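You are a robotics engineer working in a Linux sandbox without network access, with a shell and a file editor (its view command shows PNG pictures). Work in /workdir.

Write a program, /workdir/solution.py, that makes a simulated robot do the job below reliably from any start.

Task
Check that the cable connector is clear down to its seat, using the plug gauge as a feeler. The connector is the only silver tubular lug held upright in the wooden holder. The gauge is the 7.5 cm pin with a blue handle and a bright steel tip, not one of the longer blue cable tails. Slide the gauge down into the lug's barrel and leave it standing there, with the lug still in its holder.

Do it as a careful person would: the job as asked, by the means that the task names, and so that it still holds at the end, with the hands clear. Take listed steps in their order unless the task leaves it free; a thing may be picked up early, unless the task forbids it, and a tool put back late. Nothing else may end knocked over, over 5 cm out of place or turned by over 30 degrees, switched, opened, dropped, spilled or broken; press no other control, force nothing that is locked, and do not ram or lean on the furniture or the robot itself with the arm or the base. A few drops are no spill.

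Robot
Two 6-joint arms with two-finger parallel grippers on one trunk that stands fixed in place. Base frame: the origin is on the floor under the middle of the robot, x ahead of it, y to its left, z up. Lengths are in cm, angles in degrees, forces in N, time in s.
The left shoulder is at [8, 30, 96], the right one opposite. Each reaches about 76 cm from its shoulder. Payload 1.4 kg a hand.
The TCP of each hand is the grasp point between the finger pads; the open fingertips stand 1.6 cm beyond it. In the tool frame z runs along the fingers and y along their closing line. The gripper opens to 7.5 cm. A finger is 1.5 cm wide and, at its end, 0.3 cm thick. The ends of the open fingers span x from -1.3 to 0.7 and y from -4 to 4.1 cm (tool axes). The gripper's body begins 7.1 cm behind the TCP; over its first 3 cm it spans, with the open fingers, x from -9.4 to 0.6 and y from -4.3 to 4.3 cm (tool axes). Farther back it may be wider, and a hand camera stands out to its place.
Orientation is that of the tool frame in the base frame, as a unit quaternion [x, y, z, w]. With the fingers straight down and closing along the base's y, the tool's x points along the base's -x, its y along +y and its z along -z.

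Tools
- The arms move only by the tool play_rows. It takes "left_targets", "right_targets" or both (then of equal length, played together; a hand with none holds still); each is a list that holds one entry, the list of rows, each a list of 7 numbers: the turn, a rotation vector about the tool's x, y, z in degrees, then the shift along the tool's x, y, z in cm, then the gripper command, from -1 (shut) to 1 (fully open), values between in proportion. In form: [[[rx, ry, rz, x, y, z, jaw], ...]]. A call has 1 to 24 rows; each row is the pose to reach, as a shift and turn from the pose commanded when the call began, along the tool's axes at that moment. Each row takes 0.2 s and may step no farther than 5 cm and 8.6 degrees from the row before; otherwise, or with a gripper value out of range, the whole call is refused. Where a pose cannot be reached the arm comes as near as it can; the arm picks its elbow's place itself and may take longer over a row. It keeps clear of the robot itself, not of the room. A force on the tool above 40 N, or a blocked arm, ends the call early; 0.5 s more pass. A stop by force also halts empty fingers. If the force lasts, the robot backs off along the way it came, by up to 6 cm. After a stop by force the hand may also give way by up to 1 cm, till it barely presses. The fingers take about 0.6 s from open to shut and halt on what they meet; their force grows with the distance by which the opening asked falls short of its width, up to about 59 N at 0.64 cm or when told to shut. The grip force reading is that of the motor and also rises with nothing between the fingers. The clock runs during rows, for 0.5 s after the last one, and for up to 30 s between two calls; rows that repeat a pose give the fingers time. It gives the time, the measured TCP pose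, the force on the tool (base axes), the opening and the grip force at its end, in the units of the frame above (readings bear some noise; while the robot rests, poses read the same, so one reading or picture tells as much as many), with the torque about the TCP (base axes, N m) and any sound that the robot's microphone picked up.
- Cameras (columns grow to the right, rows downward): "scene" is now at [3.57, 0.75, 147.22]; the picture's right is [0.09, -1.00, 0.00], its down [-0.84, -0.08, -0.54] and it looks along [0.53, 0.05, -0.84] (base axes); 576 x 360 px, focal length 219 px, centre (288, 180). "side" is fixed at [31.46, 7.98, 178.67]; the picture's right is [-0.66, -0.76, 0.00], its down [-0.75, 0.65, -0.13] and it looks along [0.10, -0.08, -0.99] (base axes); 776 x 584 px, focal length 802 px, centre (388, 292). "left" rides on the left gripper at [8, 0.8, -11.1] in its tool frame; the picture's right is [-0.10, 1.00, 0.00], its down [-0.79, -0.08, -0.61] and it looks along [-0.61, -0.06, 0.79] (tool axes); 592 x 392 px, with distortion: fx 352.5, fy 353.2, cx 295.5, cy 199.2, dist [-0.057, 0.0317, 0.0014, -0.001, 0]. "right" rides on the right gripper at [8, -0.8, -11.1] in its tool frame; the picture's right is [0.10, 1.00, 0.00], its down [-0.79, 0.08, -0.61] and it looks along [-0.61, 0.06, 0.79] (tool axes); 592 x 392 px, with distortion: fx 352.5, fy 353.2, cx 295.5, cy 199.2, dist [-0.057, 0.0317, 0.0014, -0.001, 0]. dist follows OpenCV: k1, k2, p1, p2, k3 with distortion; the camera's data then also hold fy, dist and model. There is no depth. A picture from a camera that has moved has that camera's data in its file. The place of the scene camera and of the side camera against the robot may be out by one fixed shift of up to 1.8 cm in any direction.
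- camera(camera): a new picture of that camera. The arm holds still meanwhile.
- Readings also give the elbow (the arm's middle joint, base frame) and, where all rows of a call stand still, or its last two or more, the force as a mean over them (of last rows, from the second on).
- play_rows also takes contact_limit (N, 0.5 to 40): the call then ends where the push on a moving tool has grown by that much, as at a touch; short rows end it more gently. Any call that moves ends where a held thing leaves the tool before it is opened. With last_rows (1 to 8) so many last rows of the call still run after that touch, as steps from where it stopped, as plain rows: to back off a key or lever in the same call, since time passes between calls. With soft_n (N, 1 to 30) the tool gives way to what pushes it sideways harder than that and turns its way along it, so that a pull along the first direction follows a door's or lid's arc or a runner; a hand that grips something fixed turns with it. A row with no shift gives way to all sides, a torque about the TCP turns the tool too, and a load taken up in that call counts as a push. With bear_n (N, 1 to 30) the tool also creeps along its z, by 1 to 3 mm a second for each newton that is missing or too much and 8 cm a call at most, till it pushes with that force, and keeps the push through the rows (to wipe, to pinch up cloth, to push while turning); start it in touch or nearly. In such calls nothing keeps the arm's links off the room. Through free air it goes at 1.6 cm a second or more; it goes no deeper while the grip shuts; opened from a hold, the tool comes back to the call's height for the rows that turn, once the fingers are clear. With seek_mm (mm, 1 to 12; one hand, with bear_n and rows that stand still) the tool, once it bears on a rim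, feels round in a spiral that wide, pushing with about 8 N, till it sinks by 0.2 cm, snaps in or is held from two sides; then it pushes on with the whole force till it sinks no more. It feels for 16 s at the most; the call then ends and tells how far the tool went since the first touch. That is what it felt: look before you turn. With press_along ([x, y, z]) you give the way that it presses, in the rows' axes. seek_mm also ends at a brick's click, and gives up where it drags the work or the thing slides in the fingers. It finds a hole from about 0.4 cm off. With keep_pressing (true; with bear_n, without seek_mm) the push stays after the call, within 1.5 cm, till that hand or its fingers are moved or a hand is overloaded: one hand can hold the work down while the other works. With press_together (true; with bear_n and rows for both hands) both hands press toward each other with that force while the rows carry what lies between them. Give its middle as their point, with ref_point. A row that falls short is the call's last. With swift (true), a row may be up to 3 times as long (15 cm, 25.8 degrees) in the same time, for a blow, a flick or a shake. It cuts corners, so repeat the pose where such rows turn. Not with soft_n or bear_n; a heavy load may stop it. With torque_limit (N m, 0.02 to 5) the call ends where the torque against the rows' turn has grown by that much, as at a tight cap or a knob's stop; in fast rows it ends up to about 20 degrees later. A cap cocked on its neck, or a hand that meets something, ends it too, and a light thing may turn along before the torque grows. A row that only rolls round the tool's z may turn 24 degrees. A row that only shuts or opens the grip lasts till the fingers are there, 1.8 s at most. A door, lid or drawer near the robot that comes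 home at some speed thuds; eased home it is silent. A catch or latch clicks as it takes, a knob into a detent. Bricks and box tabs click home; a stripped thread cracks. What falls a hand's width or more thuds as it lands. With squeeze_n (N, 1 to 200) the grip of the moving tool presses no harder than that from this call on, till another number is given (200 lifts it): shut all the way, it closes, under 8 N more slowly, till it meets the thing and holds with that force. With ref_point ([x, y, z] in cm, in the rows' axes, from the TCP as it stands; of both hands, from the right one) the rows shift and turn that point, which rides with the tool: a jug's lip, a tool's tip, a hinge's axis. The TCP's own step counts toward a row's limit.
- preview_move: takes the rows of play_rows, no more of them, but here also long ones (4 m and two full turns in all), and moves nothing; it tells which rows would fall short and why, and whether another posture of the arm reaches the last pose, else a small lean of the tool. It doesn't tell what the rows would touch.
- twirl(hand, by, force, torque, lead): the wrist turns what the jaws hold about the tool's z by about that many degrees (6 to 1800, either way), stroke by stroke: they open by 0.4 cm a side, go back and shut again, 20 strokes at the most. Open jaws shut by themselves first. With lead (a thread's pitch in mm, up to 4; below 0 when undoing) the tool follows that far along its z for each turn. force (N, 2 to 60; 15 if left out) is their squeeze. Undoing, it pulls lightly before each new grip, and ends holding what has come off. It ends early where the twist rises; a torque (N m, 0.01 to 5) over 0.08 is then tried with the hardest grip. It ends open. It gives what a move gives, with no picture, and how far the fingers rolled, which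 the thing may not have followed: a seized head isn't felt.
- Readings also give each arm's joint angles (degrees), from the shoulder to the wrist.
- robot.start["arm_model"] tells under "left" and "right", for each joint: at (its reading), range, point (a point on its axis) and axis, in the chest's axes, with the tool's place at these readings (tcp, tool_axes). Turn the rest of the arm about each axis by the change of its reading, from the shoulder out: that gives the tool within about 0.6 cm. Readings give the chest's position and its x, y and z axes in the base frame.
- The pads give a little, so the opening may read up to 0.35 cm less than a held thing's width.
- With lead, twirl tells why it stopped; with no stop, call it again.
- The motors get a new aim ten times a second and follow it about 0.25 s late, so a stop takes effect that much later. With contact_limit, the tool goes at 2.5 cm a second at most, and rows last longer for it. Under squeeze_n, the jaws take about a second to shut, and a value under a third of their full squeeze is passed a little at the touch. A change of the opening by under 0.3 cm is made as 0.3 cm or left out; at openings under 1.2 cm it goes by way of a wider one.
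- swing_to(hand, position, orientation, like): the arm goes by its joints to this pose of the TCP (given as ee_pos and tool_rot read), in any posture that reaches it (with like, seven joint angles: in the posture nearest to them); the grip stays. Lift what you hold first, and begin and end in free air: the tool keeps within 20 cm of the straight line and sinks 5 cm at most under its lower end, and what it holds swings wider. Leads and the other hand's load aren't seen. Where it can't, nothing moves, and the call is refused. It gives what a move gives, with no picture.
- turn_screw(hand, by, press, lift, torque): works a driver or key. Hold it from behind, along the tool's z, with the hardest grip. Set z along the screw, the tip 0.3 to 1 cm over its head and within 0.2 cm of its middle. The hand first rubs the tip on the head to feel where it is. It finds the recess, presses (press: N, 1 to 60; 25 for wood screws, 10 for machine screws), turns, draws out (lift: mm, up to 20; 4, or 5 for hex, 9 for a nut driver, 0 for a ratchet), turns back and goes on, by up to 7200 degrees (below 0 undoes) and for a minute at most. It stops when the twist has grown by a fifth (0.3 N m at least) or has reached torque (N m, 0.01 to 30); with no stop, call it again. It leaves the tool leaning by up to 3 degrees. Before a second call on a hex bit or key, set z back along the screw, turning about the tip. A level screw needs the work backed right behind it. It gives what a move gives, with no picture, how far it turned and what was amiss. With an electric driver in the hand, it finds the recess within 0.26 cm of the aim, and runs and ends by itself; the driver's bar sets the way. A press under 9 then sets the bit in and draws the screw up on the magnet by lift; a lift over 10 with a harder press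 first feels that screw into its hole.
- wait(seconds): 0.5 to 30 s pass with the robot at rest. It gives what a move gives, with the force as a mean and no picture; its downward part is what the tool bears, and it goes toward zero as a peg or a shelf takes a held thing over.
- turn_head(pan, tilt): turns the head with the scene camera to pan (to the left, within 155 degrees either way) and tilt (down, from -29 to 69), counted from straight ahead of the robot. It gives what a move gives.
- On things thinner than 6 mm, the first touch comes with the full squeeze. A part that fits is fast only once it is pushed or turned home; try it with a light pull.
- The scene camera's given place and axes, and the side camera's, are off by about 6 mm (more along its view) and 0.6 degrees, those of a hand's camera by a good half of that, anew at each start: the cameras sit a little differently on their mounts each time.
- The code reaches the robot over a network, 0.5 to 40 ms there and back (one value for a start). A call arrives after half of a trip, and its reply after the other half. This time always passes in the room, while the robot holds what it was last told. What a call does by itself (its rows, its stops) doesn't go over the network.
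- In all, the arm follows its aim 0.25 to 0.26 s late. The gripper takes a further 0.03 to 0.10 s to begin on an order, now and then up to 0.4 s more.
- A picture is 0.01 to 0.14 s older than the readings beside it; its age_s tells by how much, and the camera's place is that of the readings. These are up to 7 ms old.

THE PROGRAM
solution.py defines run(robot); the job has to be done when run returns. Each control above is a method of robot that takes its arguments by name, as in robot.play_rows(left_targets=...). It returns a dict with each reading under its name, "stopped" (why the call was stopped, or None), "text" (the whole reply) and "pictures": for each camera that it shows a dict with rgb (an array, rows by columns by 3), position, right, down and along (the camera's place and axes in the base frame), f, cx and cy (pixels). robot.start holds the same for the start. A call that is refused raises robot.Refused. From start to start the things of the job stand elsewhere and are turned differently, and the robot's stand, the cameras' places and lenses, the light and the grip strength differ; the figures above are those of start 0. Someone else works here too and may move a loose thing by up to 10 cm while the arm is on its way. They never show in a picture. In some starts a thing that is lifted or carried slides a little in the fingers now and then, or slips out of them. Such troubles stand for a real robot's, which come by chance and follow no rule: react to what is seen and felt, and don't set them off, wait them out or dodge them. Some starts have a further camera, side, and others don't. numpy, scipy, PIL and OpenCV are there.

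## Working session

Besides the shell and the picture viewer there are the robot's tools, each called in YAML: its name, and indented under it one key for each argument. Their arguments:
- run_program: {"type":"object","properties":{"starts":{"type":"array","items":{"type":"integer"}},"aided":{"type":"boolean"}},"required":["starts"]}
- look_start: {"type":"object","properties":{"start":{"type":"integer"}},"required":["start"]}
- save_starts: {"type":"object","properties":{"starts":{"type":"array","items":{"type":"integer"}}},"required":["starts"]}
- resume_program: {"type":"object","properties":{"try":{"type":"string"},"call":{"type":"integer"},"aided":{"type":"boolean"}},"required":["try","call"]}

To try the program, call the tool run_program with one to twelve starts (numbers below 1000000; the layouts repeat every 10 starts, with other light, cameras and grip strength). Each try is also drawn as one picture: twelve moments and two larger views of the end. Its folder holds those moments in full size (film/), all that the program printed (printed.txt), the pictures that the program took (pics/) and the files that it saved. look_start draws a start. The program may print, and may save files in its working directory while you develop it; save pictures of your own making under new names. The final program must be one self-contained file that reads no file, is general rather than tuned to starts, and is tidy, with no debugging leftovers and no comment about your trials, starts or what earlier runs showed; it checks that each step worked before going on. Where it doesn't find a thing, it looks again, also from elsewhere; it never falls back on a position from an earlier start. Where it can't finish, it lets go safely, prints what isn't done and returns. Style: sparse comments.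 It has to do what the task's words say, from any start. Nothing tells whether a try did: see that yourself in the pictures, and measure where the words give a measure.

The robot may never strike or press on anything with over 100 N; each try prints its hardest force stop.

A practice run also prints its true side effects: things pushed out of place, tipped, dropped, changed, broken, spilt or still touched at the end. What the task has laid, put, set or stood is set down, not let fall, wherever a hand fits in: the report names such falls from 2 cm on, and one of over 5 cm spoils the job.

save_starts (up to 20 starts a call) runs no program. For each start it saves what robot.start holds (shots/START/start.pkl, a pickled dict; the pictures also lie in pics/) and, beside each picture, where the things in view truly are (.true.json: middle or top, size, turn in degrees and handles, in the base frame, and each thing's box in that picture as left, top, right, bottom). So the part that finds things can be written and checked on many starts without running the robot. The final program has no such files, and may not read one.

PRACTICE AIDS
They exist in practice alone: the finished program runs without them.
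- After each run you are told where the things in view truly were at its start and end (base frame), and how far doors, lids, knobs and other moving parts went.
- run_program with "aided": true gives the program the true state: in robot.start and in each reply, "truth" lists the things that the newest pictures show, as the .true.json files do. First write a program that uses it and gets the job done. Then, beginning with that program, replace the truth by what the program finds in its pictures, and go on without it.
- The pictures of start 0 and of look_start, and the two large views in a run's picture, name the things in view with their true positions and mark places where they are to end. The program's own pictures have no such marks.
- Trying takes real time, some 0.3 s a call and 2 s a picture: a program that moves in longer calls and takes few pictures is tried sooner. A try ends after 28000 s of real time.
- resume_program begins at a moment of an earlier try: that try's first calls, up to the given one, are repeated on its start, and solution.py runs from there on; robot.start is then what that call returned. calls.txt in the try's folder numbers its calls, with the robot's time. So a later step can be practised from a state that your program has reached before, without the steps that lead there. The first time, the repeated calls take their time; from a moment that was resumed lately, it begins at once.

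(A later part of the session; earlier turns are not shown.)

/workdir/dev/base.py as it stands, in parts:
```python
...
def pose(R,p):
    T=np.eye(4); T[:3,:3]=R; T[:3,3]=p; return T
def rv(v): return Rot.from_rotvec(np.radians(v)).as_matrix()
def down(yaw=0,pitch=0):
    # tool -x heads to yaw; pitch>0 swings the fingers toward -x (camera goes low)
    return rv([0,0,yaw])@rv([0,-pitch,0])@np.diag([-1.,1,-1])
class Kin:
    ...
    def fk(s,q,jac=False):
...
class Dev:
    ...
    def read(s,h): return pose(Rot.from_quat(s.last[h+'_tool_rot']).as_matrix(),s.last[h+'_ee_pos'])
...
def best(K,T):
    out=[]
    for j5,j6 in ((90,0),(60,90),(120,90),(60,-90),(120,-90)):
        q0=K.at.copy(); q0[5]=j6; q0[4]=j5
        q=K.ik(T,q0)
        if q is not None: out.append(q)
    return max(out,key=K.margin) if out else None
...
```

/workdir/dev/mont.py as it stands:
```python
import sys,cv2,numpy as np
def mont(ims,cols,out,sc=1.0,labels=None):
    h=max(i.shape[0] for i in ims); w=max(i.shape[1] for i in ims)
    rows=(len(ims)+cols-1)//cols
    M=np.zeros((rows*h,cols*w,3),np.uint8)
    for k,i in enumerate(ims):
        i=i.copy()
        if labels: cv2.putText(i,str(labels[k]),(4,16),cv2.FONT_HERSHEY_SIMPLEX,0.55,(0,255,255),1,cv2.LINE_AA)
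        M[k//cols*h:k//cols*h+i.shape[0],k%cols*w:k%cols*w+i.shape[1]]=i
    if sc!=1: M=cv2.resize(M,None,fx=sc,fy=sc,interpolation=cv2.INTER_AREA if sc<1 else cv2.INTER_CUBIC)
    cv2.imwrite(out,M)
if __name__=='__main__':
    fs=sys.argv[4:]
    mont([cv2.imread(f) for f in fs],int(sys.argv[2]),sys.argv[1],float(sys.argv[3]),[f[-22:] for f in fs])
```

```bash
cd /workdir; cut -c1-175 runs/003_start1/printed.txt | head -75; ls runs/003_start1/pics/*.png | xargs -n1 basename | tr '\n' ' '; python3 dev/mont.py dev/m1.png 3 1 $(ls runs/003_start1/pics/*.png | grep -v 000_ | head -12)
```

```text
move left t 1.8 pos [ 36.23  30.08 102.02] err [0.23 0.08 0.02] [ 0.29 -0.29  0.3 ] F [4.6, 0.7, 3.5] q [  0.   -6.7 102.7  58.7  90.4   0.2] w 7.52 
move right t 3.6 pos [ 36.29 -29.92 101.89] err [ 0.29  0.08 -0.11] [0.06 0.4  0.25] F [3.7, -0.2, 0.8] q [  0.1  -5.9 102.2  59.1  89.8  -0.1] w 7.52 
[ 19.51  52.91  40.33  86.75  90.   -66.49]
swing left t 5.0 pos [50.69 18.47 92.61] err [-0.11  0.07  0.11] [-0.08 -0.08  0.21] F [-9.5, 3.6, -3.3] q [ 19.4  52.3  41.2  86.4  89.9 -66.3] w 7.52 
swing right t 6.4 pos [36.8   4.66 93.31] err [-0.    0.26  0.81] [ 0.9  -0.42  0.36] F [0.1, 0.8, 0.8] q [ 49.   14.1 109.2  10.9  92.3   2.7] w 7.52 
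None
move left t 7.5 pos [50.68 18.58 91.53] err [-0.12  0.18  2.03] [-13.23  -1.21  -0.24] F [0.2, 0.2, 0.4] q [ 21.5  55.7  38.8  88.1  96.2 -64.6] w 3.4 
settle left t 8.4 pos [50.64 18.49 91.34] err [-0.29  0.26  3.87] [-24.4   -3.06  -0.63] F [6.5, -3.2, 2.4] q [ 22.3  55.7  39.7  87.4  98.3 -63.6] w 3.4 
     left over [-0.16  0.09  1.84] [-11.18  -1.87  -0.29]
settle left t 9.1 pos [50.46 18.54 90.86] err [-0.63  0.4   5.23] [-34.21  -4.3   -0.71] F [-11.8, 4.9, -2.7] q [ 22.7  56.7  39.5  87.9  99.4 -63.1] w 3.4 
     left over [-0.34  0.14  1.36] [-9.8  -1.25 -0.27]
settle left t 9.8 pos [50.42 18.44 90.74] err [-1.02  0.44  6.47] [-42.7   -5.85  -1.09] F [-4.7, 1.8, -0.4] q [ 23.2  57.   39.5  87.8 100.6 -62.5] w 3.4 
     left over [-0.38  0.04  1.24] [-8.49 -1.53 -0.26]
settle left t 10.7 pos [50.41 18.15 90.23] err [-1.41  0.18  9.7 ] [-50.23  -7.15  -1.23] F [-11.3, 5.1, -3.0] q [ 23.8  58.4  38.4  88.2 101.4 -61.9] w 3.4 
     left over [-0.39 -0.25  3.23] [-7.52 -1.32 -0.31]
settle left t 11.4 pos [50.43 17.89 90.01] err [-1.79 -0.33 12.71] [-57.16  -8.88  -1.62] F [2.6, -0.4, 1.9] q [ 24.3  58.6  38.7  87.8 102.1 -61.3] w 3.4 
     left over [-0.37 -0.51  3.01] [-6.94 -1.72 -0.3 ]
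move left t 12.5 pos [50.4  17.87 89.82] err [-1.82 -0.35 13.22] [-57.01  -8.73  -1.54] F [1.5, -0.8, 1.0] q [ 24.3  59.   38.5  87.9 102.1 -61.1] w 3.4 stopped in row 2 (left
time_s: 12.5
left_ee_pos: [50.4, 17.87, 89.82]
left_tool_rot: [0.678, 0.726, 0.085, -0.077]
left_force: [1.5, -0.8, 1.0]
left_wrist_torque: [-0.04, -0.02, -0.03]
left_grip_width: 3.4
left_finger_force: 0.1
left_joint angles: [24.3, 59.0, 0.0, 38.5, 87.9, 102.1, -61.1]
left_elbow: [28.39, 19.9, 109.6
move left t 14.1 pos [50.33 17.94 89.88] err [-1.89 -0.28 13.28] [-56.92  -8.57  -1.32] F [-4.2, 1.6, -2.2] q [ 24.3  59.   38.3  88.2 102.1 -61.1] w 0.0 
move left t 15.3 pos [49.56 22.7  92.66] err [-2.66  4.48 10.06] [-57.1   -8.11  -1.09] F [8.6, -3.8, 1.8] q [ 19.2  49.5  49.5  85.8 102.2 -66.3] w 0.0 
swing right t 16.4 pos [33.1  -1.54 99.43] err [ 0.1   0.06 -0.27] [0.2  0.14 0.53] F [1.7, 1.1, 0.6] q [ 53.1  -0.3 109.6  30.7 112.2  24.5] w 7.52 
swing left t 17.8 pos [ 47.34   4.55 100.29] err [ 0.34  0.15 -0.41] [0.46 0.49 0.38] F [6.3, -0.6, 0.4] q [ 21.3   9.6 114.   -8.   54.4 -15.4] w 0.0 
settle left t 18.6 pos [ 46.88   4.4  100.81] err [ 0.22  0.15 -0.3 ] [0.34 0.39 0.44] F [1.5, -1.1, 2.1] q [ 21.5   8.4 114.9  -8.6  54.2 -15.1] w 0.0 
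     left over [-0.12  0.    0.11] [-0.12 -0.1   0.06]
settle left t 19.4 pos [ 46.78   4.3  100.78] err [ 0.    0.05 -0.22] [0.35 0.43 0.21] F [-3.4, 2.0, -2.2] q [ 21.7   8.4 114.9  -8.4  54.2 -15.2] w 0.0 
     left over [-0.22 -0.1   0.08] [ 0.    0.05 -0.23]
settle left t 20.1 pos [ 46.86   4.43 100.78] err [-0.14  0.08 -0.14] [0.24 0.43 0.1 ] F [-2.9, -0.5, -0.7] q [ 21.5   8.4 114.9  -8.4  54.1 -15.2] w 0.0 
     left over [-0.14  0.03  0.08] [-0.1  -0.   -0.11]
settle left t 21.0 pos [47.19  4.28 99.5 ] err [ 0.05 -0.04  0.66] [-0.11 -0.38  0.11] F [-1.9, 0.2, 1.8] q [ 21.6  10.  116.7 -12.6  54.2 -15.1] w 0.0 
     left over [ 0.19 -0.12  0.8 ] [-0.35 -0.81  0.01]
settle left t 21.7 pos [46.98  4.38 98.61] err [ 0.03 -0.06  0.57] [-0.08 -0.35  0.02] F [0.0, 0.9, 2.9] q [ 21.5  10.4 117.7 -13.2  54.1 -15.2] w 0.0 
     left over [-0.02 -0.02 -0.09] [ 0.03  0.03 -0.09]
settle left t 22.5 pos [47.01  4.43 98.61] err [ 0.04 -0.03  0.48] [-0.1  -0.4  -0.04] F [-0.4, -0.4, 1.2] q [ 21.4  10.4 117.7 -13.2  54.1 -15.3] w 0.0 
     left over [ 0.01  0.03 -0.09] [-0.02 -0.05 -0.06]
move left t 23.4 pos [47.02  4.43 98.54] err [-0.1  -0.03  0.41] [-0.12 -0.31  0.09] F [-1.6, 0.3, 1.4] q [ 21.4  10.5 117.7 -13.2  54.1 -15.3] w 0.0 
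move left t 24.1 pos [47.06  4.45 98.12] err [-0.21 -0.01 -0.01] [0.16 0.19 0.1 ] F [-3.3, 0.3, 0.3] q [ 21.4  11.1 117.7 -13.2  54.1 -15.3] w 0.0 
move left t 24.9 pos [47.1   4.44 98.07] err [-0.32 -0.02 -0.06] [0.16 0.19 0.1 ] F [-3.0, 1.1, -0.7] q [ 21.4  11.2 117.6 -13.2  54.1 -15.3] w 0.0 
move left t 25.6 pos [47.31  4.38 98.08] err [-0.26 -0.08 -0.05] [0.13 0.13 0.05] F [-6.7, 1.4, -0.3] q [ 21.4  11.6 117.1 -13.2  54.1 -15.3] w 0.0 
move left t 26.4 pos [47.47  4.39 98.09] err [-0.25 -0.07 -0.04] [0.13 0.13 0.05] F [-3.8, 0.7, -0.7] q [ 21.3  11.9 116.8 -13.2  54.1 -15.4] w 0.0 
move left t 27.1 pos [47.61  4.49 98.1 ] err [-0.26  0.03 -0.03] [0.17 0.01 0.14] F [-4.3, -0.3, -1.2] q [ 21.1  12.  116.6 -13.2  54.  -15.5] w 0.0 
move left t 27.9 pos [47.6   4.47 98.11] err [-0.12  0.01 -0.02] [0.17 0.01 0.14] F [-2.9, 0.6, -0.9] q [ 21.1  12.  116.7 -13.2  54.  -15.5] w 0.0 
move left t 28.6 pos [47.58  4.45 98.12] err [ 0.01 -0.01 -0.01] [ 0.22 -0.03  0.06] F [-0.3, 0.2, 0.6] q [ 21.2  12.  116.7 -13.2  54.  -15.5] w 0.0 
move left t 29.3 pos [47.57  4.44 98.12] err [ 0.15 -0.02 -0.01] [0.17 0.01 0.14] F [1.4, -1.3, 0.0] q [ 21.2  12.  116.7 -13.2  54.  -15.5] w 0.0 
move left t 30.1 pos [47.44  4.38 98.01] err [ 0.17 -0.08 -0.12] [ 0.19  0.1  -0.03] F [6.0, -1.5, 0.7] q [ 21.3  11.9 116.9 -13.2  54.1 -15.4] w 0.0 
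move left t 30.8 pos [47.3   4.38 97.9 ] err [ 0.18 -0.08 -0.23] [ 0.27  0.24 -0.02] F [4.6, -1.6, 0.4] q [ 21.3  11.8 117.1 -13.2  54.1 -15.4] w 0.0 
move left t 31.6 pos [47.07  4.46 97.73] err [ 0.1 -0.  -0.4] [0.34 0.49 0.04] F [4.1, -0.8, 0.5] q [ 21.4  11.6 117.7 -13.3  54.1 -15.4] w 0.0 
move left t 32.3 pos [46.93  4.48 97.77] err [ 0.11  0.02 -0.36] [ 0.31  0.5  -0.09] F [4.1, 0.1, 0.4] q [ 21.4  11.3 118.  -13.3  54.1 -15.4] w 0.0 
move left t 33.0 pos [46.74  4.53 97.77] err [ 0.07  0.07 -0.36] [ 0.31  0.5  -0.09] F [4.2, -1.0, 0.2] q [ 21.5  10.9 118.4 -13.3  54.1 -15.4] w 0.0 
move left t 33.8 pos [46.58  4.47 97.72] err [ 0.06  0.01 -0.41] [ 0.42  0.55 -0.21] F [6.8, -0.6, -0.1] q [ 21.6  10.7 118.9 -13.5  54.2 -15.4] w 0.0 
move left t 34.5 pos [46.45  4.53 97.77] err [ 0.08  0.07 -0.36] [ 0.34  0.42 -0.22] F [5.2, -1.2, -0.5] q [ 21.6  10.3 119.2 -13.5  54.2 -15.4] w 0.0 
move left t 35.3 pos [46.42  4.57 97.79] err [ 0.05 -0.04 -0.34] [ 0.34  0.42 -0.22] F [3.8, -0.7, -0.2] q [ 21.6  10.2 119.3 -13.5  54.2 -15.4] w 0.0 
move left t 36.0 pos [46.44  4.69 97.83] err [ 0.07 -0.07 -0.3 ] [ 0.31  0.32 -0.05] F [3.4, -2.1, -0.6] q [ 21.4  10.  119.4 -13.5  54.2 -15.4] w 0.0 
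move left t 36.8 pos [46.46  4.81 97.83] err [ 0.09 -0.1  -0.3 ] [0.37 0.36 0.13] F [4.1, -3.1, -2.8] q [ 21.3  10.  119.5 -13.5  54.1 -15.5] w 0.0 
move left t 37.5 pos [46.41  4.94 97.74] err [ 0.04 -0.12 -0.39] [0.34 0.49 0.04] F [4.0, -2.0, 0.3] q [ 21.2   9.9 119.7 -13.5  54.1 -15.5] w 0.0 
move left t 38.3 pos [46.45  5.1  97.81] err [ 0.08 -0.11 -0.32] [0.43 0.41 0.32] F [1.3, -1.6, -1.3] q [ 20.9   9.8 119.7 -13.5  53.9 -15.6] w 0.0 
move left t 39.0 pos [46.48  5.17 97.88] err [ 0.11 -0.19 -0.25] [0.24 0.26 0.2 ] F [3.0, -1.6, -0.2] q [ 20.8   9.6 119.8 -13.5  53.7 -15.7] w 0.0 
move left t 39.7 pos [46.49  5.23 97.93] err [ 0.12 -0.28 -0.2 ] [0.22 0.23 0.28] F [3.8, -1.5, 0.5] q [ 20.6   9.6 119.8 -13.5  53.6 -15.7] w 0.0 
move left t 40.5 pos [46.59  5.45 97.94] err [ 0.22 -0.21 -0.19] [0.19 0.18 0.23] F [3.4, -1.6, -0.7] q [ 20.3   9.6 119.8 -13.5  53.3 -15.9] w 0.0 
move left t 41.2 pos [46.53  5.46 98.16] err [ 0.16 -0.2  -0.17] [ 0.19 -0.01  0.28] F [2.8, -1.8, -1.0] q [ 20.3   9.2 119.8 -13.2  53.3 -15.9] w 0.0 
move left t 42.0 pos [46.45  5.52 98.06] err [ 0.08 -0.14 -0.47] [0.37 0.36 0.13] F [1.2, -1.1, -1.4] q [ 20.3   9.2 119.8 -12.9  53.3 -15.9] w 0.0 
move left t 42.7 pos [46.37  5.54 98.21] err [-0.   -0.12 -0.52] [0.32 0.4  0.22] F [0.0, -1.9, -1.3] q [ 20.3   8.8 119.8 -12.5  53.3 -15.9] w 0.0 
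move left t 43.5 pos [46.26  5.61 98.14] err [-0.11 -0.05 -0.79] [0.56 0.81 0.26] F [-0.5, -1.4, -2.8] q [ 20.2   8.7 119.7 -11.9  53.3 -15.9] w 0.0 
move left t 44.2 pos [46.25  5.59 98.34] err [-0.12 -0.07 -0.79] [0.48 0.67 0.24] F [-0.3, -0.5, -2.6] q [ 20.2   8.5 119.6 -11.6  53.3 -15.9] w 0.0 
move left t 44.9 pos [46.22  5.6  98.51] err [-0.15 -0.06 -0.82] [0.48 0.67 0.24] F [-1.2, -0.2, -3.0] q [ 20.2   8.3 119.4 -11.2  53.3 -15.9] w 0.0 
move left t 45.7 pos [46.23  5.6  98.68] err [-0.14 -0.06 -0.85] [0.48 0.67 0.24] F [-0.4, -0.7, -2.7] q [ 20.2   8.2 119.1 -10.8  53.3 -15.9] w 0.0 
move left t 46.4 pos [46.32  5.58 99.1 ] err [-0.05 -0.08 -0.63] [0.4  0.53 0.23] F [2.6, -1.8, -2.6] q [ 20.2   8.  118.4 -10.   53.3 -15.9] w 0.0 
000_left.png 000_right.png 000_scene.png 000_side.png 005_left.png 007_right.png 012_left.png 013_right.png 017_left.png 018_right.png 020_left.png 021_right.png 023_left.png 024_right.png 026_left.png 027_right.png 034_left.png 035_right.png 040_left.png 041_right.png 042_side.png 043_scene.png 
```

View /workdir/dev/m1.png

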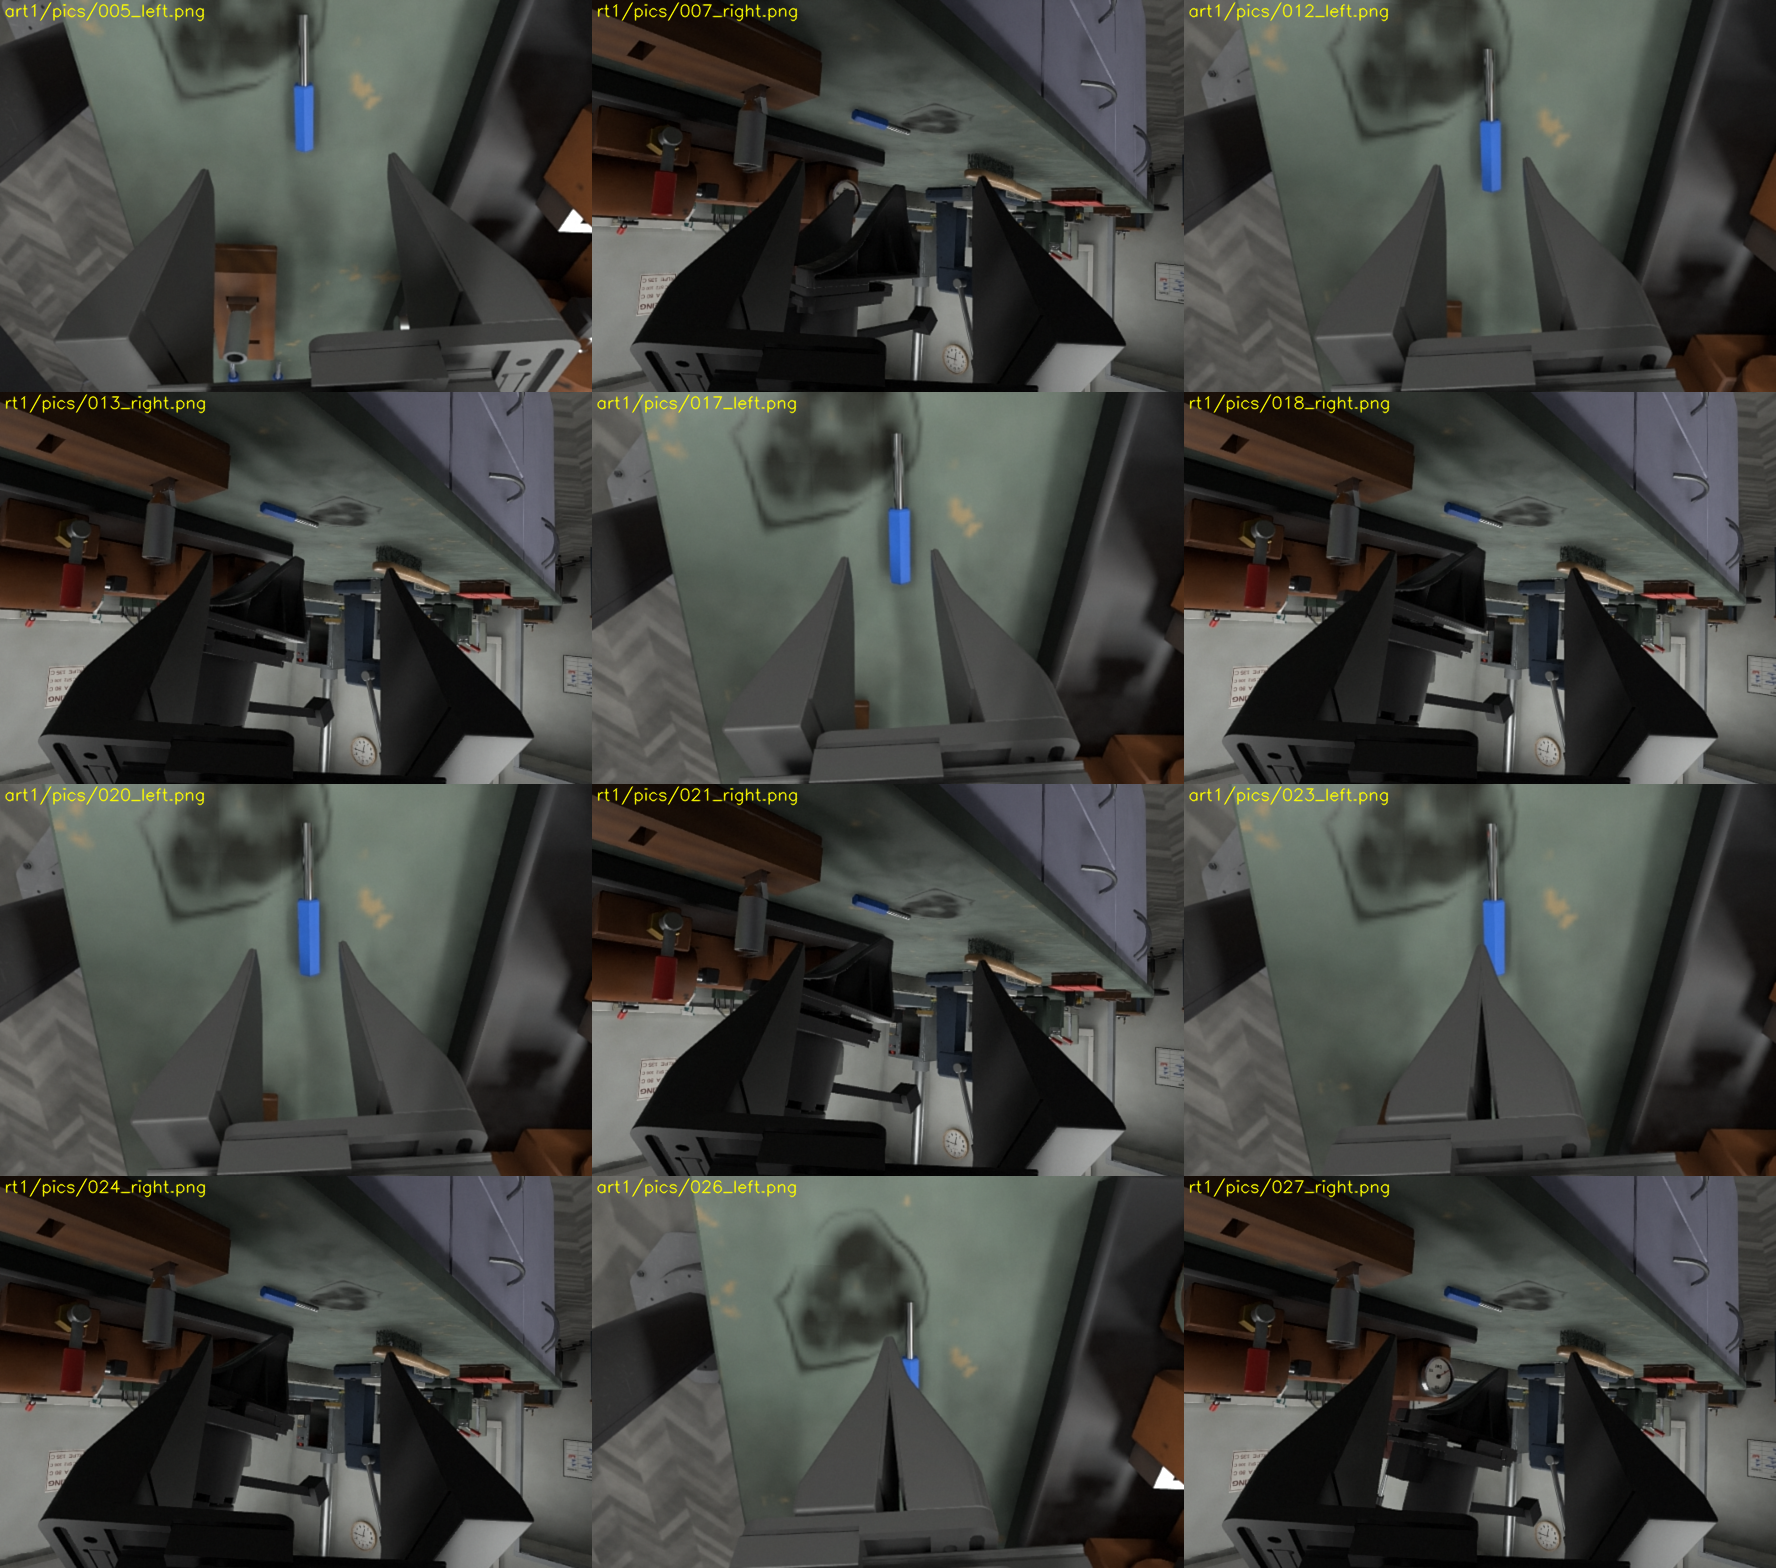

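```bash
cd /workdir; P=runs/003_start1/pics; python3 - <<'E'
import cv2,sys
sys.path.insert(0,'dev')
from mont import mont
P='runs/003_start1/pics/'
r=lambda n:cv2.imread(P+n+'.png')
z=lambda a,x,y,w,h,s:cv2.resize(a[y:y+h,x:x+w],None,fx=s,fy=s,interpolation=cv2.INTER_CUBIC)
mont([r('034_left')[::-1,::-1],r('035_right')[::-1,::-1],r('040_left')[::-1,::-1],r('041_right')[::-1,::-1],z(r('007_right'),100,70,148,98,4)[::-1,::-1],z(r('005_left'),170,280,148,98,4)[::-1,::-1]],3,'dev/m1.png')
E
```

```text
(no output)
```

View /workdir/dev/m1.png

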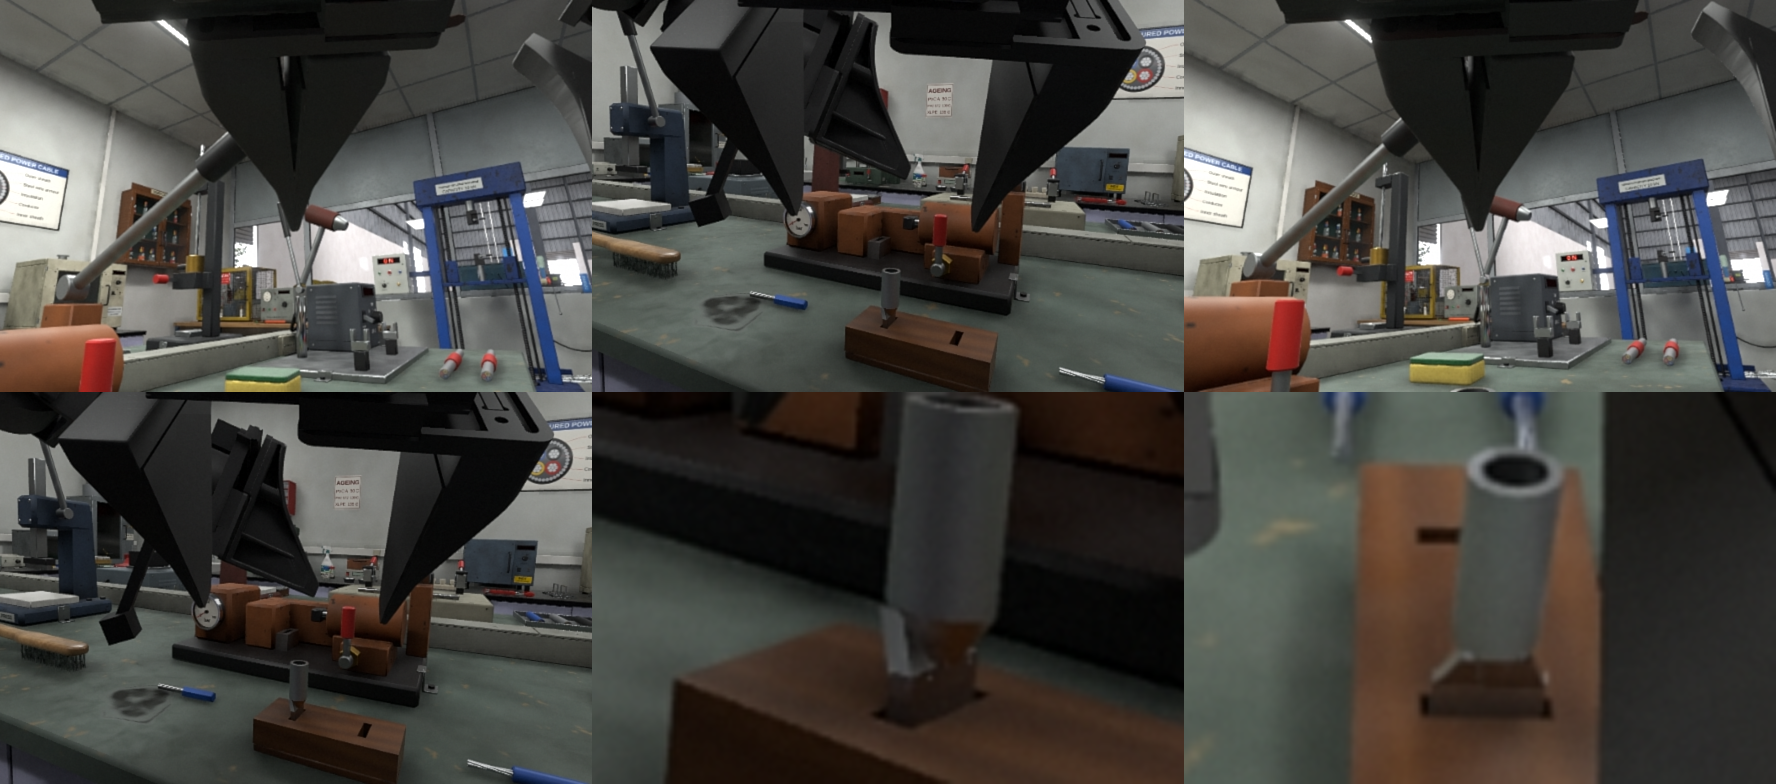

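View /workdir/runs/003_start1/film.png

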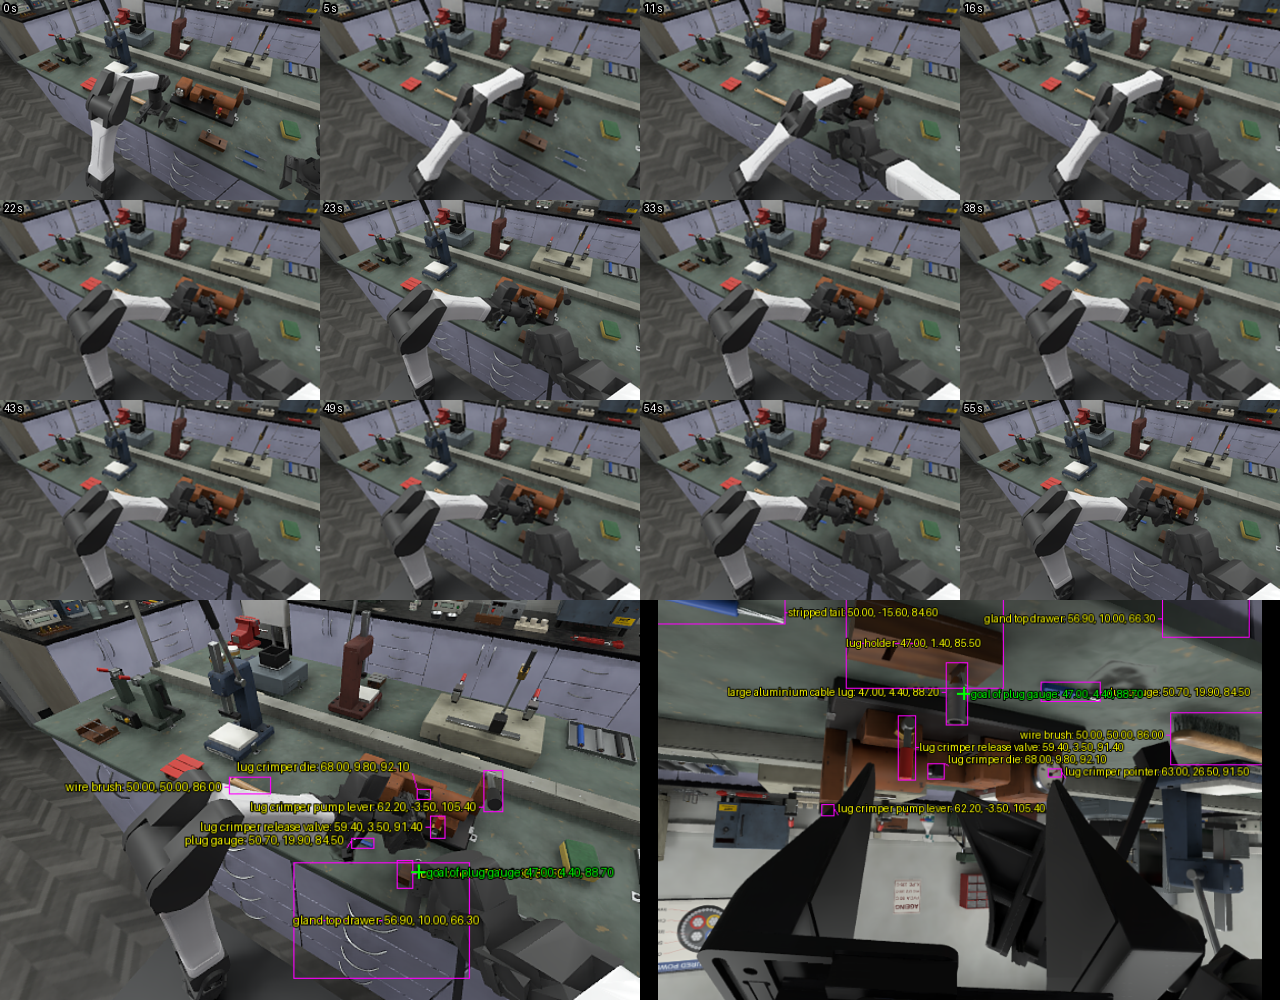

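```bash
cd /workdir; cat > dev/k3.py <<'E'
exec(open('dev/base.py').read())
s=pickle.load(open('shots/0/start.pkl','rb'))
K={h:Kin(s['arm_model'][h],np.array(s['chest position'])) for h in ('left','right')}
for h in K:
    k=K[h]
    for q in ([0,0,90,0,90,0],[0,0,0,0,90,0],[10,0,90,0,100,10]):
        T,J,P=k.fk(np.array(q,float),True); print(h,q,'\n',T,'\n',P,'\n',J[3:].T*180/np.pi)
k=K['left']
for r in (40,45,48,51,54):
  for lean in (0,10,20):
    o=[]
    for rel in (-110,-100,-90,-70,-50):
        R=rv([0,-lean,0])@down(rel,-10)
        q=best(k,pose(R,[6+r,30,85.7]))
        o.append(None if q is None else (int(q[2]),int(q[3]),int(q[5])))
    print(r,lean,o)
E
python3 dev/k3.py
```

```text
left [0, 0, 90, 0, 90, 0] 
 [[  0.    -0.     1.    56.52]
 [ -0.     1.     0.    30.01]
 [ -1.    -0.     0.   124.  ]
 [  0.     0.     0.     1.  ]] 
 [[  5.99  30.01  91.91]
 [  7.99  30.    96.  ]
 [  7.99  30.01 122.39]
 [ 32.49  30.   128.4 ]
 [ 39.89  30.01 132.35]
 [ 43.43  30.01 128.39]] 
 [[ 0.  0. -1.]
 [-0.  1.  0.]
 [-0.  1.  0.]
 [-0.  1. -0.]
 [-0. -0.  1.]
 [-1. -0. -0.]]
left [0, 0, 0, 0, 90, 0] 
 [[  1.    -0.    -0.     6.39]
 [  0.     1.     0.    30.01]
 [  0.    -0.     1.   170.93]
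 [  0.     0.     0.     1.  ]] 
 [[  5.99  30.01  91.91]
 [  7.99  30.    96.  ]
 [  7.99  30.01 122.39]
 [  1.98  30.   146.9 ]
 [ -1.97  30.01 154.3 ]
 [  1.99  30.01 157.83]] 
 [[ 0.  0. -1.]
 [-0.  1.  0.]
 [-0.  1.  0.]
 [-0.  1.  0.]
 [-1. -0. -0.]
 [ 0. -0. -1.]]
left [10, 0, 90, 0, 100, 10] 
 [[  0.    -0.     1.    56.01]
 [ -0.17   0.98   0.    23.36]
 [ -0.98  -0.17   0.   124.06]
 [  0.     0.     0.     1.  ]] 
 [[  5.99  30.01  91.91]
 [  7.96  29.66  96.  ]
 [  7.96  29.66 122.39]
 [ 32.09  25.4  128.4 ]
 [ 39.38  24.13 132.35]
 [ 42.91  24.12 128.39]] 
 [[ 0.    0.   -1.  ]
 [ 0.17  0.98  0.  ]
 [ 0.17  0.98  0.  ]
 [ 0.17  0.98 -0.  ]
 [-0.    0.    1.  ]
 [-1.   -0.   -0.  ]]
right [0, 0, 90, 0, 90, 0] 
 [[  0.    -0.     1.    56.52]
 [  0.     1.     0.   -29.98]
 [ -1.     0.     0.   124.  ]
 [  0.     0.     0.     1.  ]] 
 [[  5.99 -29.99  91.91]
 [  7.99 -29.98  96.  ]
 [  7.99 -29.99 122.4 ]
 [ 32.49 -29.99 128.4 ]
 [ 39.88 -29.99 132.35]
 [ 43.42 -29.99 128.4 ]] 
 [[ 0.  0.  1.]
 [-0.  1.  0.]
 [-0.  1. -0.]
 [-0.  1. -0.]
 [ 0.  0. -1.]
 [ 1.  0.  0.]]
right [0, 0, 0, 0, 90, 0] 
 [[  1.    -0.    -0.     6.38]
 [  0.     1.     0.   -29.99]
 [  0.    -0.     1.   170.93]
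 [  0.     0.     0.     1.  ]] 
 [[  5.99 -29.99  91.91]
 [  7.99 -29.98  96.  ]
 [  7.99 -29.99 122.4 ]
 [  1.99 -29.99 146.9 ]
 [ -1.96 -29.99 154.3 ]
 [  1.99 -29.99 157.84]] 
 [[ 0.  0.  1.]
 [-0.  1.  0.]
 [-0.  1. -0.]
 [-0.  1.  0.]
 [ 1.  0.  0.]
 [-0.  0.  1.]]
right [10, 0, 90, 0, 100, 10] 
 [[  0.    -0.     1.    56.  ]
 [  0.17   0.98   0.   -23.34]
 [ -0.98   0.17   0.   124.07]
 [  0.     0.     0.     1.  ]] 
 [[  5.99 -29.99  91.91]
 [  7.96 -29.64  96.  ]
 [  7.96 -29.64 122.4 ]
 [ 32.09 -25.39 128.4 ]
 [ 39.37 -24.1  132.35]
 [ 42.91 -24.1  128.4 ]] 
 [[ 0.    0.    1.  ]
 [-0.17  0.98  0.  ]
 [-0.17  0.98 -0.  ]
 [-0.17  0.98 -0.  ]
 [ 0.    0.   -1.  ]
 [ 1.    0.    0.  ]]
40 0 [(98, 50, -99), (93, 53, -89), (88, 57, -79), (78, 64, -60), (69, 71, -42)]
40 10 [(110, 35, -99), (106, 38, -88), (101, 42, -78), (92, 49, -59), (84, 55, -41)]
40 20 [(122, 19, -99), (117, 23, -88), (113, 27, -78), (105, 34, -59), (98, 40, -41)]
45 0 [(81, 56, -101), (76, 60, -90), (69, 65, -80), (55, 74, -61), (37, 85, -43)]
45 10 [(96, 39, -100), (91, 44, -90), (85, 48, -80), (74, 56, -60), (63, 64, -42)]
45 20 [(108, 23, -100), (104, 27, -90), (99, 31, -80), (90, 39, -60), (81, 46, -42)]
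48 0 [(69, 61, -101), (62, 66, -91), (54, 72, -81), (29, 87, -61), None]
48 10 [(86, 43, -101), (80, 48, -90), (74, 52, -80), (60, 62, -61), (45, 72, -43)]
48 20 [(100, 26, -101), (95, 30, -90), (90, 35, -80), (79, 44, -61), (69, 51, -42)]
51 0 [(54, 68, -102), (43, 75, -91), (26, 85, -81), None, None]
51 10 [(74, 48, -101), (68, 53, -91), (60, 59, -81), (41, 71, -62), None]
51 20 [(90, 29, -101), (85, 34, -91), (79, 39, -81), (66, 49, -61), (53, 58, -43)]
54 0 [(26, 81, -102), None, None, None, None]
54 10 [(60, 54, -102), (51, 60, -92), (40, 68, -81), None, None]
54 20 [(79, 34, -102), (73, 39, -92), (66, 45, -81), (49, 57, -62), (24, 72, -43)]
```

```bash
cd /workdir; mkdir -p src; cat > src/a_geom.py <<'E'
import cv2
import numpy as np
from scipy import ndimage
from scipy.spatial.transform import Rotation

HANDS = ("left", "right")
UP = np.array([0.0, 0.0, 1.0])


# ---------------------------------------------------------------- geometry

def unit(v):
    return v / np.linalg.norm(v, axis=-1, keepdims=True)


def wrap(degrees):
    return (degrees + 180) % 360 - 180


def heading(degrees):
    return np.array([np.cos(np.radians(degrees)), np.sin(np.radians(degrees)), 0.0])


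def bearing(v):
    return np.degrees(np.arctan2(v[1], v[0]))


def turn(vector):
    return Rotation.from_rotvec(vector, degrees=True).as_matrix()


def turn_of(matrix):
    return Rotation.from_matrix(matrix).as_rotvec(degrees=True)


def about(axis, degrees):
    return turn(np.multiply.outer(degrees, np.eye(3)["xyz".index(axis)]))


def pose(rotation=np.eye(3), position=(0, 0, 0)):
    rotation, position = np.asarray(rotation), np.asarray(position, float)
    T = np.zeros(np.broadcast_shapes(rotation.shape[:-2], position.shape[:-1]) + (4, 4))
    T[..., :3, :3], T[..., :3, 3], T[..., 3, 3] = rotation, position, 1
    return T


def place(T, points):
    return np.asarray(points) @ np.swapaxes(T[..., :3, :3], -1, -2) + (
        T[..., None, :3, 3] if T.ndim > 2 else T[:3, 3])


def shifted(T, by):
    return pose(position=by) @ T


def straight(A, B, count):
    s = np.linspace(0, 1, count + 1)[1:, None]
    return pose(turn(s * turn_of(B[:3, :3] @ A[:3, :3].T)) @ A[:3, :3], (1 - s) * A[:3, 3] + s * B[:3, 3])


def tool_axes(yaw, pitch):
    """Fingers swung from straight down toward the bearing yaw, the camera on the low side."""
    return about("z", yaw) @ about("y", -np.asarray(pitch, float)) @ np.diag([-1.0, 1.0, -1.0])


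# ---------------------------------------------------------------- arm model

class Linkage:
    """Closed-form kinematics of one arm, and a cover of spheres for its links."""

    LEVEL = tool_axes(0, 90)
    UPPER_ARM = [(0, 0, z, 4.5) for z in (8, 14, 20, 26)]
    FOREARM = [(2, 0, 4, 5.5), (8, 0, 6, 4), (13, 0, 6, 3.6), (18, 0, 6, 3.6), (24.5, 1.5, 6, 4), (24.5, -1.5, 6, 4)]
    WRIST = [(3.5, 0, 3.5, 3.5), (7.4, 0, 7.2, 4.2)]
    HAND = [(-4.3, 0, z, 3.4) for z in (-11, -14.5, -18)] + [
        (x, y, -8.4, 1.7) for x in (-8.1, -4.3, -0.7) for y in (-3, 0, 3)] + [
        (0.5, 0.3, -13.4, 1), (3, 0.5, -13, 1), (5.5, 0.7, -12.6, 1), (8.7, 0.9, -12, 1.9)]
    FINGER = [(-0.1, 0.2, 1.0, 0.6), (-0.4, 0.3, -0.5, 1.0), (-0.9, 0.5, -2.6, 1.5),
              (-0.9, 1.0, -5.3, 1.8), (-3.6, 1.0, -5.3, 1.8)]

    def __init__(self, model, chest):
        keep = [0, 1, 3, 4, 5, 6]
        at, axes = np.array(model["at"])[keep], unit(np.array(model["axis"], float)[keep])
        points = np.array(model["point"])[keep] + chest
        T, senses = np.eye(4), []
        for i, angle in enumerate((0, 0, 90, 0, 90, 0)):
            rotation = turn(axes[i] * (angle - at[i]))
            senses.append(np.sign((T[:3, :3] @ axes[i]).sum()))
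            step = pose(rotation, points[i] - rotation @ points[i])
            points[i] = place(T, points[i])
            T = T @ step
        centre = np.array([points[4, 0], points[0, 1], points[3, 2]])
        self.base = np.r_[points[0, :2], points[1, 2]]
        self.reach = points[1, 0] - points[0, 0]
        self.upper = points[2, 2] - points[1, 2]
        self.fore = (points[3] - points[2]) * [1, 0, 1]
        self.wrist = centre[0] - points[3, 0]
        self.tcp = place(T, np.array(model["tcp"]) + chest) - centre
        limits = (np.array(model["range"])[keep].T - [0, 0, 90, 0, 90, 0]) * senses
        self.low, self.high = limits.min(0), limits.max(0)

    def frames(self, q):
        a = np.moveaxis(np.asarray(q, float), -1, 0)
        upper = pose(about("z", a[0]), self.base) @ pose(about("y", a[1]), (self.reach, 0, 0))
        fore = upper @ pose(about("y", a[2]), (0, 0, self.upper))
        wrist = fore @ pose(about("y", a[3]), self.fore)
        tool = wrist @ pose(about("z", a[4]) @ about("x", a[5]), (self.wrist, 0, 0)) @ pose(self.LEVEL, self.tcp)
        return upper, fore, wrist, tool

    def solve(self, T):
        """Joint angles for tool poses, and how far inside their ranges they are (below 0: unreachable)."""
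        R = T[..., :3, :3] @ self.LEVEL.T
        w = T[..., :3, 3] - R @ self.tcp - self.base
        yaw = np.degrees(np.arctan2(w[..., 1], w[..., 0]))
        M = about("z", -yaw) @ R
        pitch = np.arctan2(-M[..., 2, 0], M[..., 0, 0])
        r = np.hypot(w[..., 0], w[..., 1]) - self.reach - self.wrist * np.cos(pitch)
        z = w[..., 2] + self.wrist * np.sin(pitch)
        fore = np.linalg.norm(self.fore)
        cosine = (r * r + z * z - self.upper ** 2 - fore ** 2) / (2 * self.upper * fore)
        bend = np.arccos(np.clip(cosine, -1, 1))
        shoulder = np.arctan2(r, z) - np.arctan2(fore * np.sin(bend), self.upper + fore * np.cos(bend))
        elbow = bend - np.arctan2(self.fore[0], self.fore[2])
        q = wrap(np.degrees(np.stack([
            np.radians(yaw), shoulder, elbow, pitch - shoulder - elbow,
            np.arcsin(np.clip(M[..., 1, 0], -1, 1)), np.arctan2(-M[..., 1, 2], M[..., 1, 1])], -1)))
        margin = np.minimum(q - self.low, self.high - q).min(-1)
        return q, np.minimum(margin, (np.degrees(bend) - 12) / 2)

    def spheres(self, q, opening, extra=()):
        fingers = [(x, side * (y + opening / 2), z, r) for x, y, z, r in self.FINGER for side in (1, -1)]
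        parts = [np.array(p, float) for p in (self.UPPER_ARM, self.FOREARM, self.WRIST,
                                              self.HAND + fingers + list(extra))]
        centres = [place(F, p[:, :3]) for F, p in zip(self.frames(q), parts)]
        return np.concatenate(centres, -2), np.concatenate([p[:, 3] for p in parts])


# ---------------------------------------------------------------- pictures

class View:
    def __init__(self, picture):
        self.rgb = picture["rgb"].astype(np.float32)
        axes = np.column_stack([picture["right"], picture["down"], picture["along"]])
        self.pose = pose(Rotation.from_matrix(axes).as_matrix(), picture["position"])
        self.focal = np.array([picture["f"], picture.get("fy", picture["f"])])
        self.centre = np.array([picture["cx"], picture["cy"]])
        self.dist = np.array(picture.get("dist", np.zeros(5)), float)
        self.size = np.array(self.rgb.shape[1::-1])

    def bend(self, n):
        k1, k2, p1, p2, k3 = self.dist
        x, y = n[..., 0], n[..., 1]
        r = np.minimum(x * x + y * y, 1.5)
        return n * (r * (k1 + r * (k2 + r * k3)))[..., None] + np.stack(
            [2 * p1 * x * y + p2 * (r + 2 * x * x), p1 * (r + 2 * y * y) + 2 * p2 * x * y], -1)

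    def project(self, points, camera=None):
        camera = self.pose if camera is None else camera
        local = (np.asarray(points) - camera[:3, 3]) @ camera[:3, :3]
        n = local[..., :2] / np.maximum(local[..., 2:], 0.5)
        return (n + self.bend(n)) * self.focal + self.centre

    def rays(self, pixels):
        n = bent = (np.asarray(pixels, float) - self.centre) / self.focal
        for _ in range(5):
            n = bent - self.bend(n)
        return unit(np.concatenate([n, np.ones_like(n[..., :1])], -1)) @ self.pose[:3, :3].T

    def on_level(self, pixels, z):
        rays = self.rays(pixels)
        return self.pose[:3, 3] + rays * (z - self.pose[2, 3]) / np.minimum(rays[..., 2:], -0.02)

    def shows(self, pixels, border=0):
        return np.all((pixels >= border) & (pixels <= self.size - 1 - border), -1)
E
cat > dev/o1.py <<'E'
exec(open('src/a_geom.py').read())
import pickle,sys
sys.path.insert(0,'dev'); from mont import mont
np.set_printoptions(precision=2, suppress=True, linewidth=160)
def rd(r,h): return pose(Rotation.from_quat(r[h+'_tool_rot']).as_matrix(),r[h+'_ee_pos'])
def over(s,r,c,L,sc=2):
    v=View(r['pictures'][c]); im=cv2.resize(r['pictures'][c]['rgb'][...,::-1],None,fx=sc,fy=sc,interpolation=cv2.INTER_CUBIC)
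    im=(255*(im/255.)**0.6).astype(np.uint8)
    for h in HANDS:
        if h==c: continue
        q,m=L[h].solve(rd(r,h)); C,R=L[h].spheres(q,r[h+'_grip_width'])
        for p,rr in zip(C,R):
            d=(p-v.pose[:3,3])@v.pose[:3,2]
            if d>8: cv2.circle(im,tuple((v.project(p)*sc).astype(int).tolist()),int(rr/d*v.focal[0]*sc),(0,255,255),1)
    return im
s=pickle.load(open('shots/13/start.pkl','rb'))
L={h:Linkage(s['arm_model'][h],np.array(s['chest position'])) for h in HANDS}
print(vars(L['left']),vars(L['right']))
a=over(s,s,'side',L,1.5)
log=pickle.load(open('runs/003_start1/log.pkl','rb'))
for i in (4,7,12,26,33):
  for h in HANDS:
    r=log[i][1]; q,m=L[h].solve(rd(r,h)); print(q,m,r[h+'_joint angles'],np.abs(L[h].frames(q)[3]-rd(r,h)).max())
ims=[over(s,r,c,L,sc) for (t,r) in log[25:45] for c,sc in (('right',1.5),('side',1.2)) if c in r['pictures']]
mont([a,ims[0][::-1,::-1],ims[2][::-1,::-1],ims[3]],2,'dev/m1.png',0.8)
E
python3 dev/o1.py
```

```text
{'base': array([ 6.  , 30.01, 95.99]), 'reach': np.float64(2.0000245945343167), 'upper': np.float64(26.39911162427923), 'fore': array([24.5, -0. ,  6. ]), 'wrist': np.float64(7.395227755809316), 'tcp': array([16.64, -0.01, -4.4 ]), 'low': array([-173.,  -88.,  -88.,  -88.,  -88., -118.]), 'high': array([148., 118.,  85.,  88.,  88., 118.])} {'base': array([  6.  , -29.99,  95.99]), 'reach': np.float64(2.0000249870663573), 'upper': np.float64(26.39925330036354), 'fore': array([24.51,  0.  ,  6.  ]), 'wrist': np.float64(7.391876866781374), 'tcp': array([16.63,  0.01, -4.4 ]), 'low': array([-148.,  -88.,  -88.,  -88.,  -88., -118.]), 'high': array([173., 118.,  85.,  88.,  88., 118.])}Traceback (most recent call last):
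  File "/workdir/dev/o1.py", line 23, in <module>
    r=log[i][1]; q,m=L[h].solve(rd(r,h)); print(q,m,r[h+'_joint angles'],np.abs(L[h].frames(q)[3]-rd(r,h)).max())
                                ~~^^^^^
  File "/workdir/dev/o1.py", line 5, in rd
    def rd(r,h): return pose(Rotation.from_quat(r[h+'_tool_rot']).as_matrix(),r[h+'_ee_pos'])
                                                ~^^^^^^^^^^^^^^^
KeyError: 'left_tool_rot'
```

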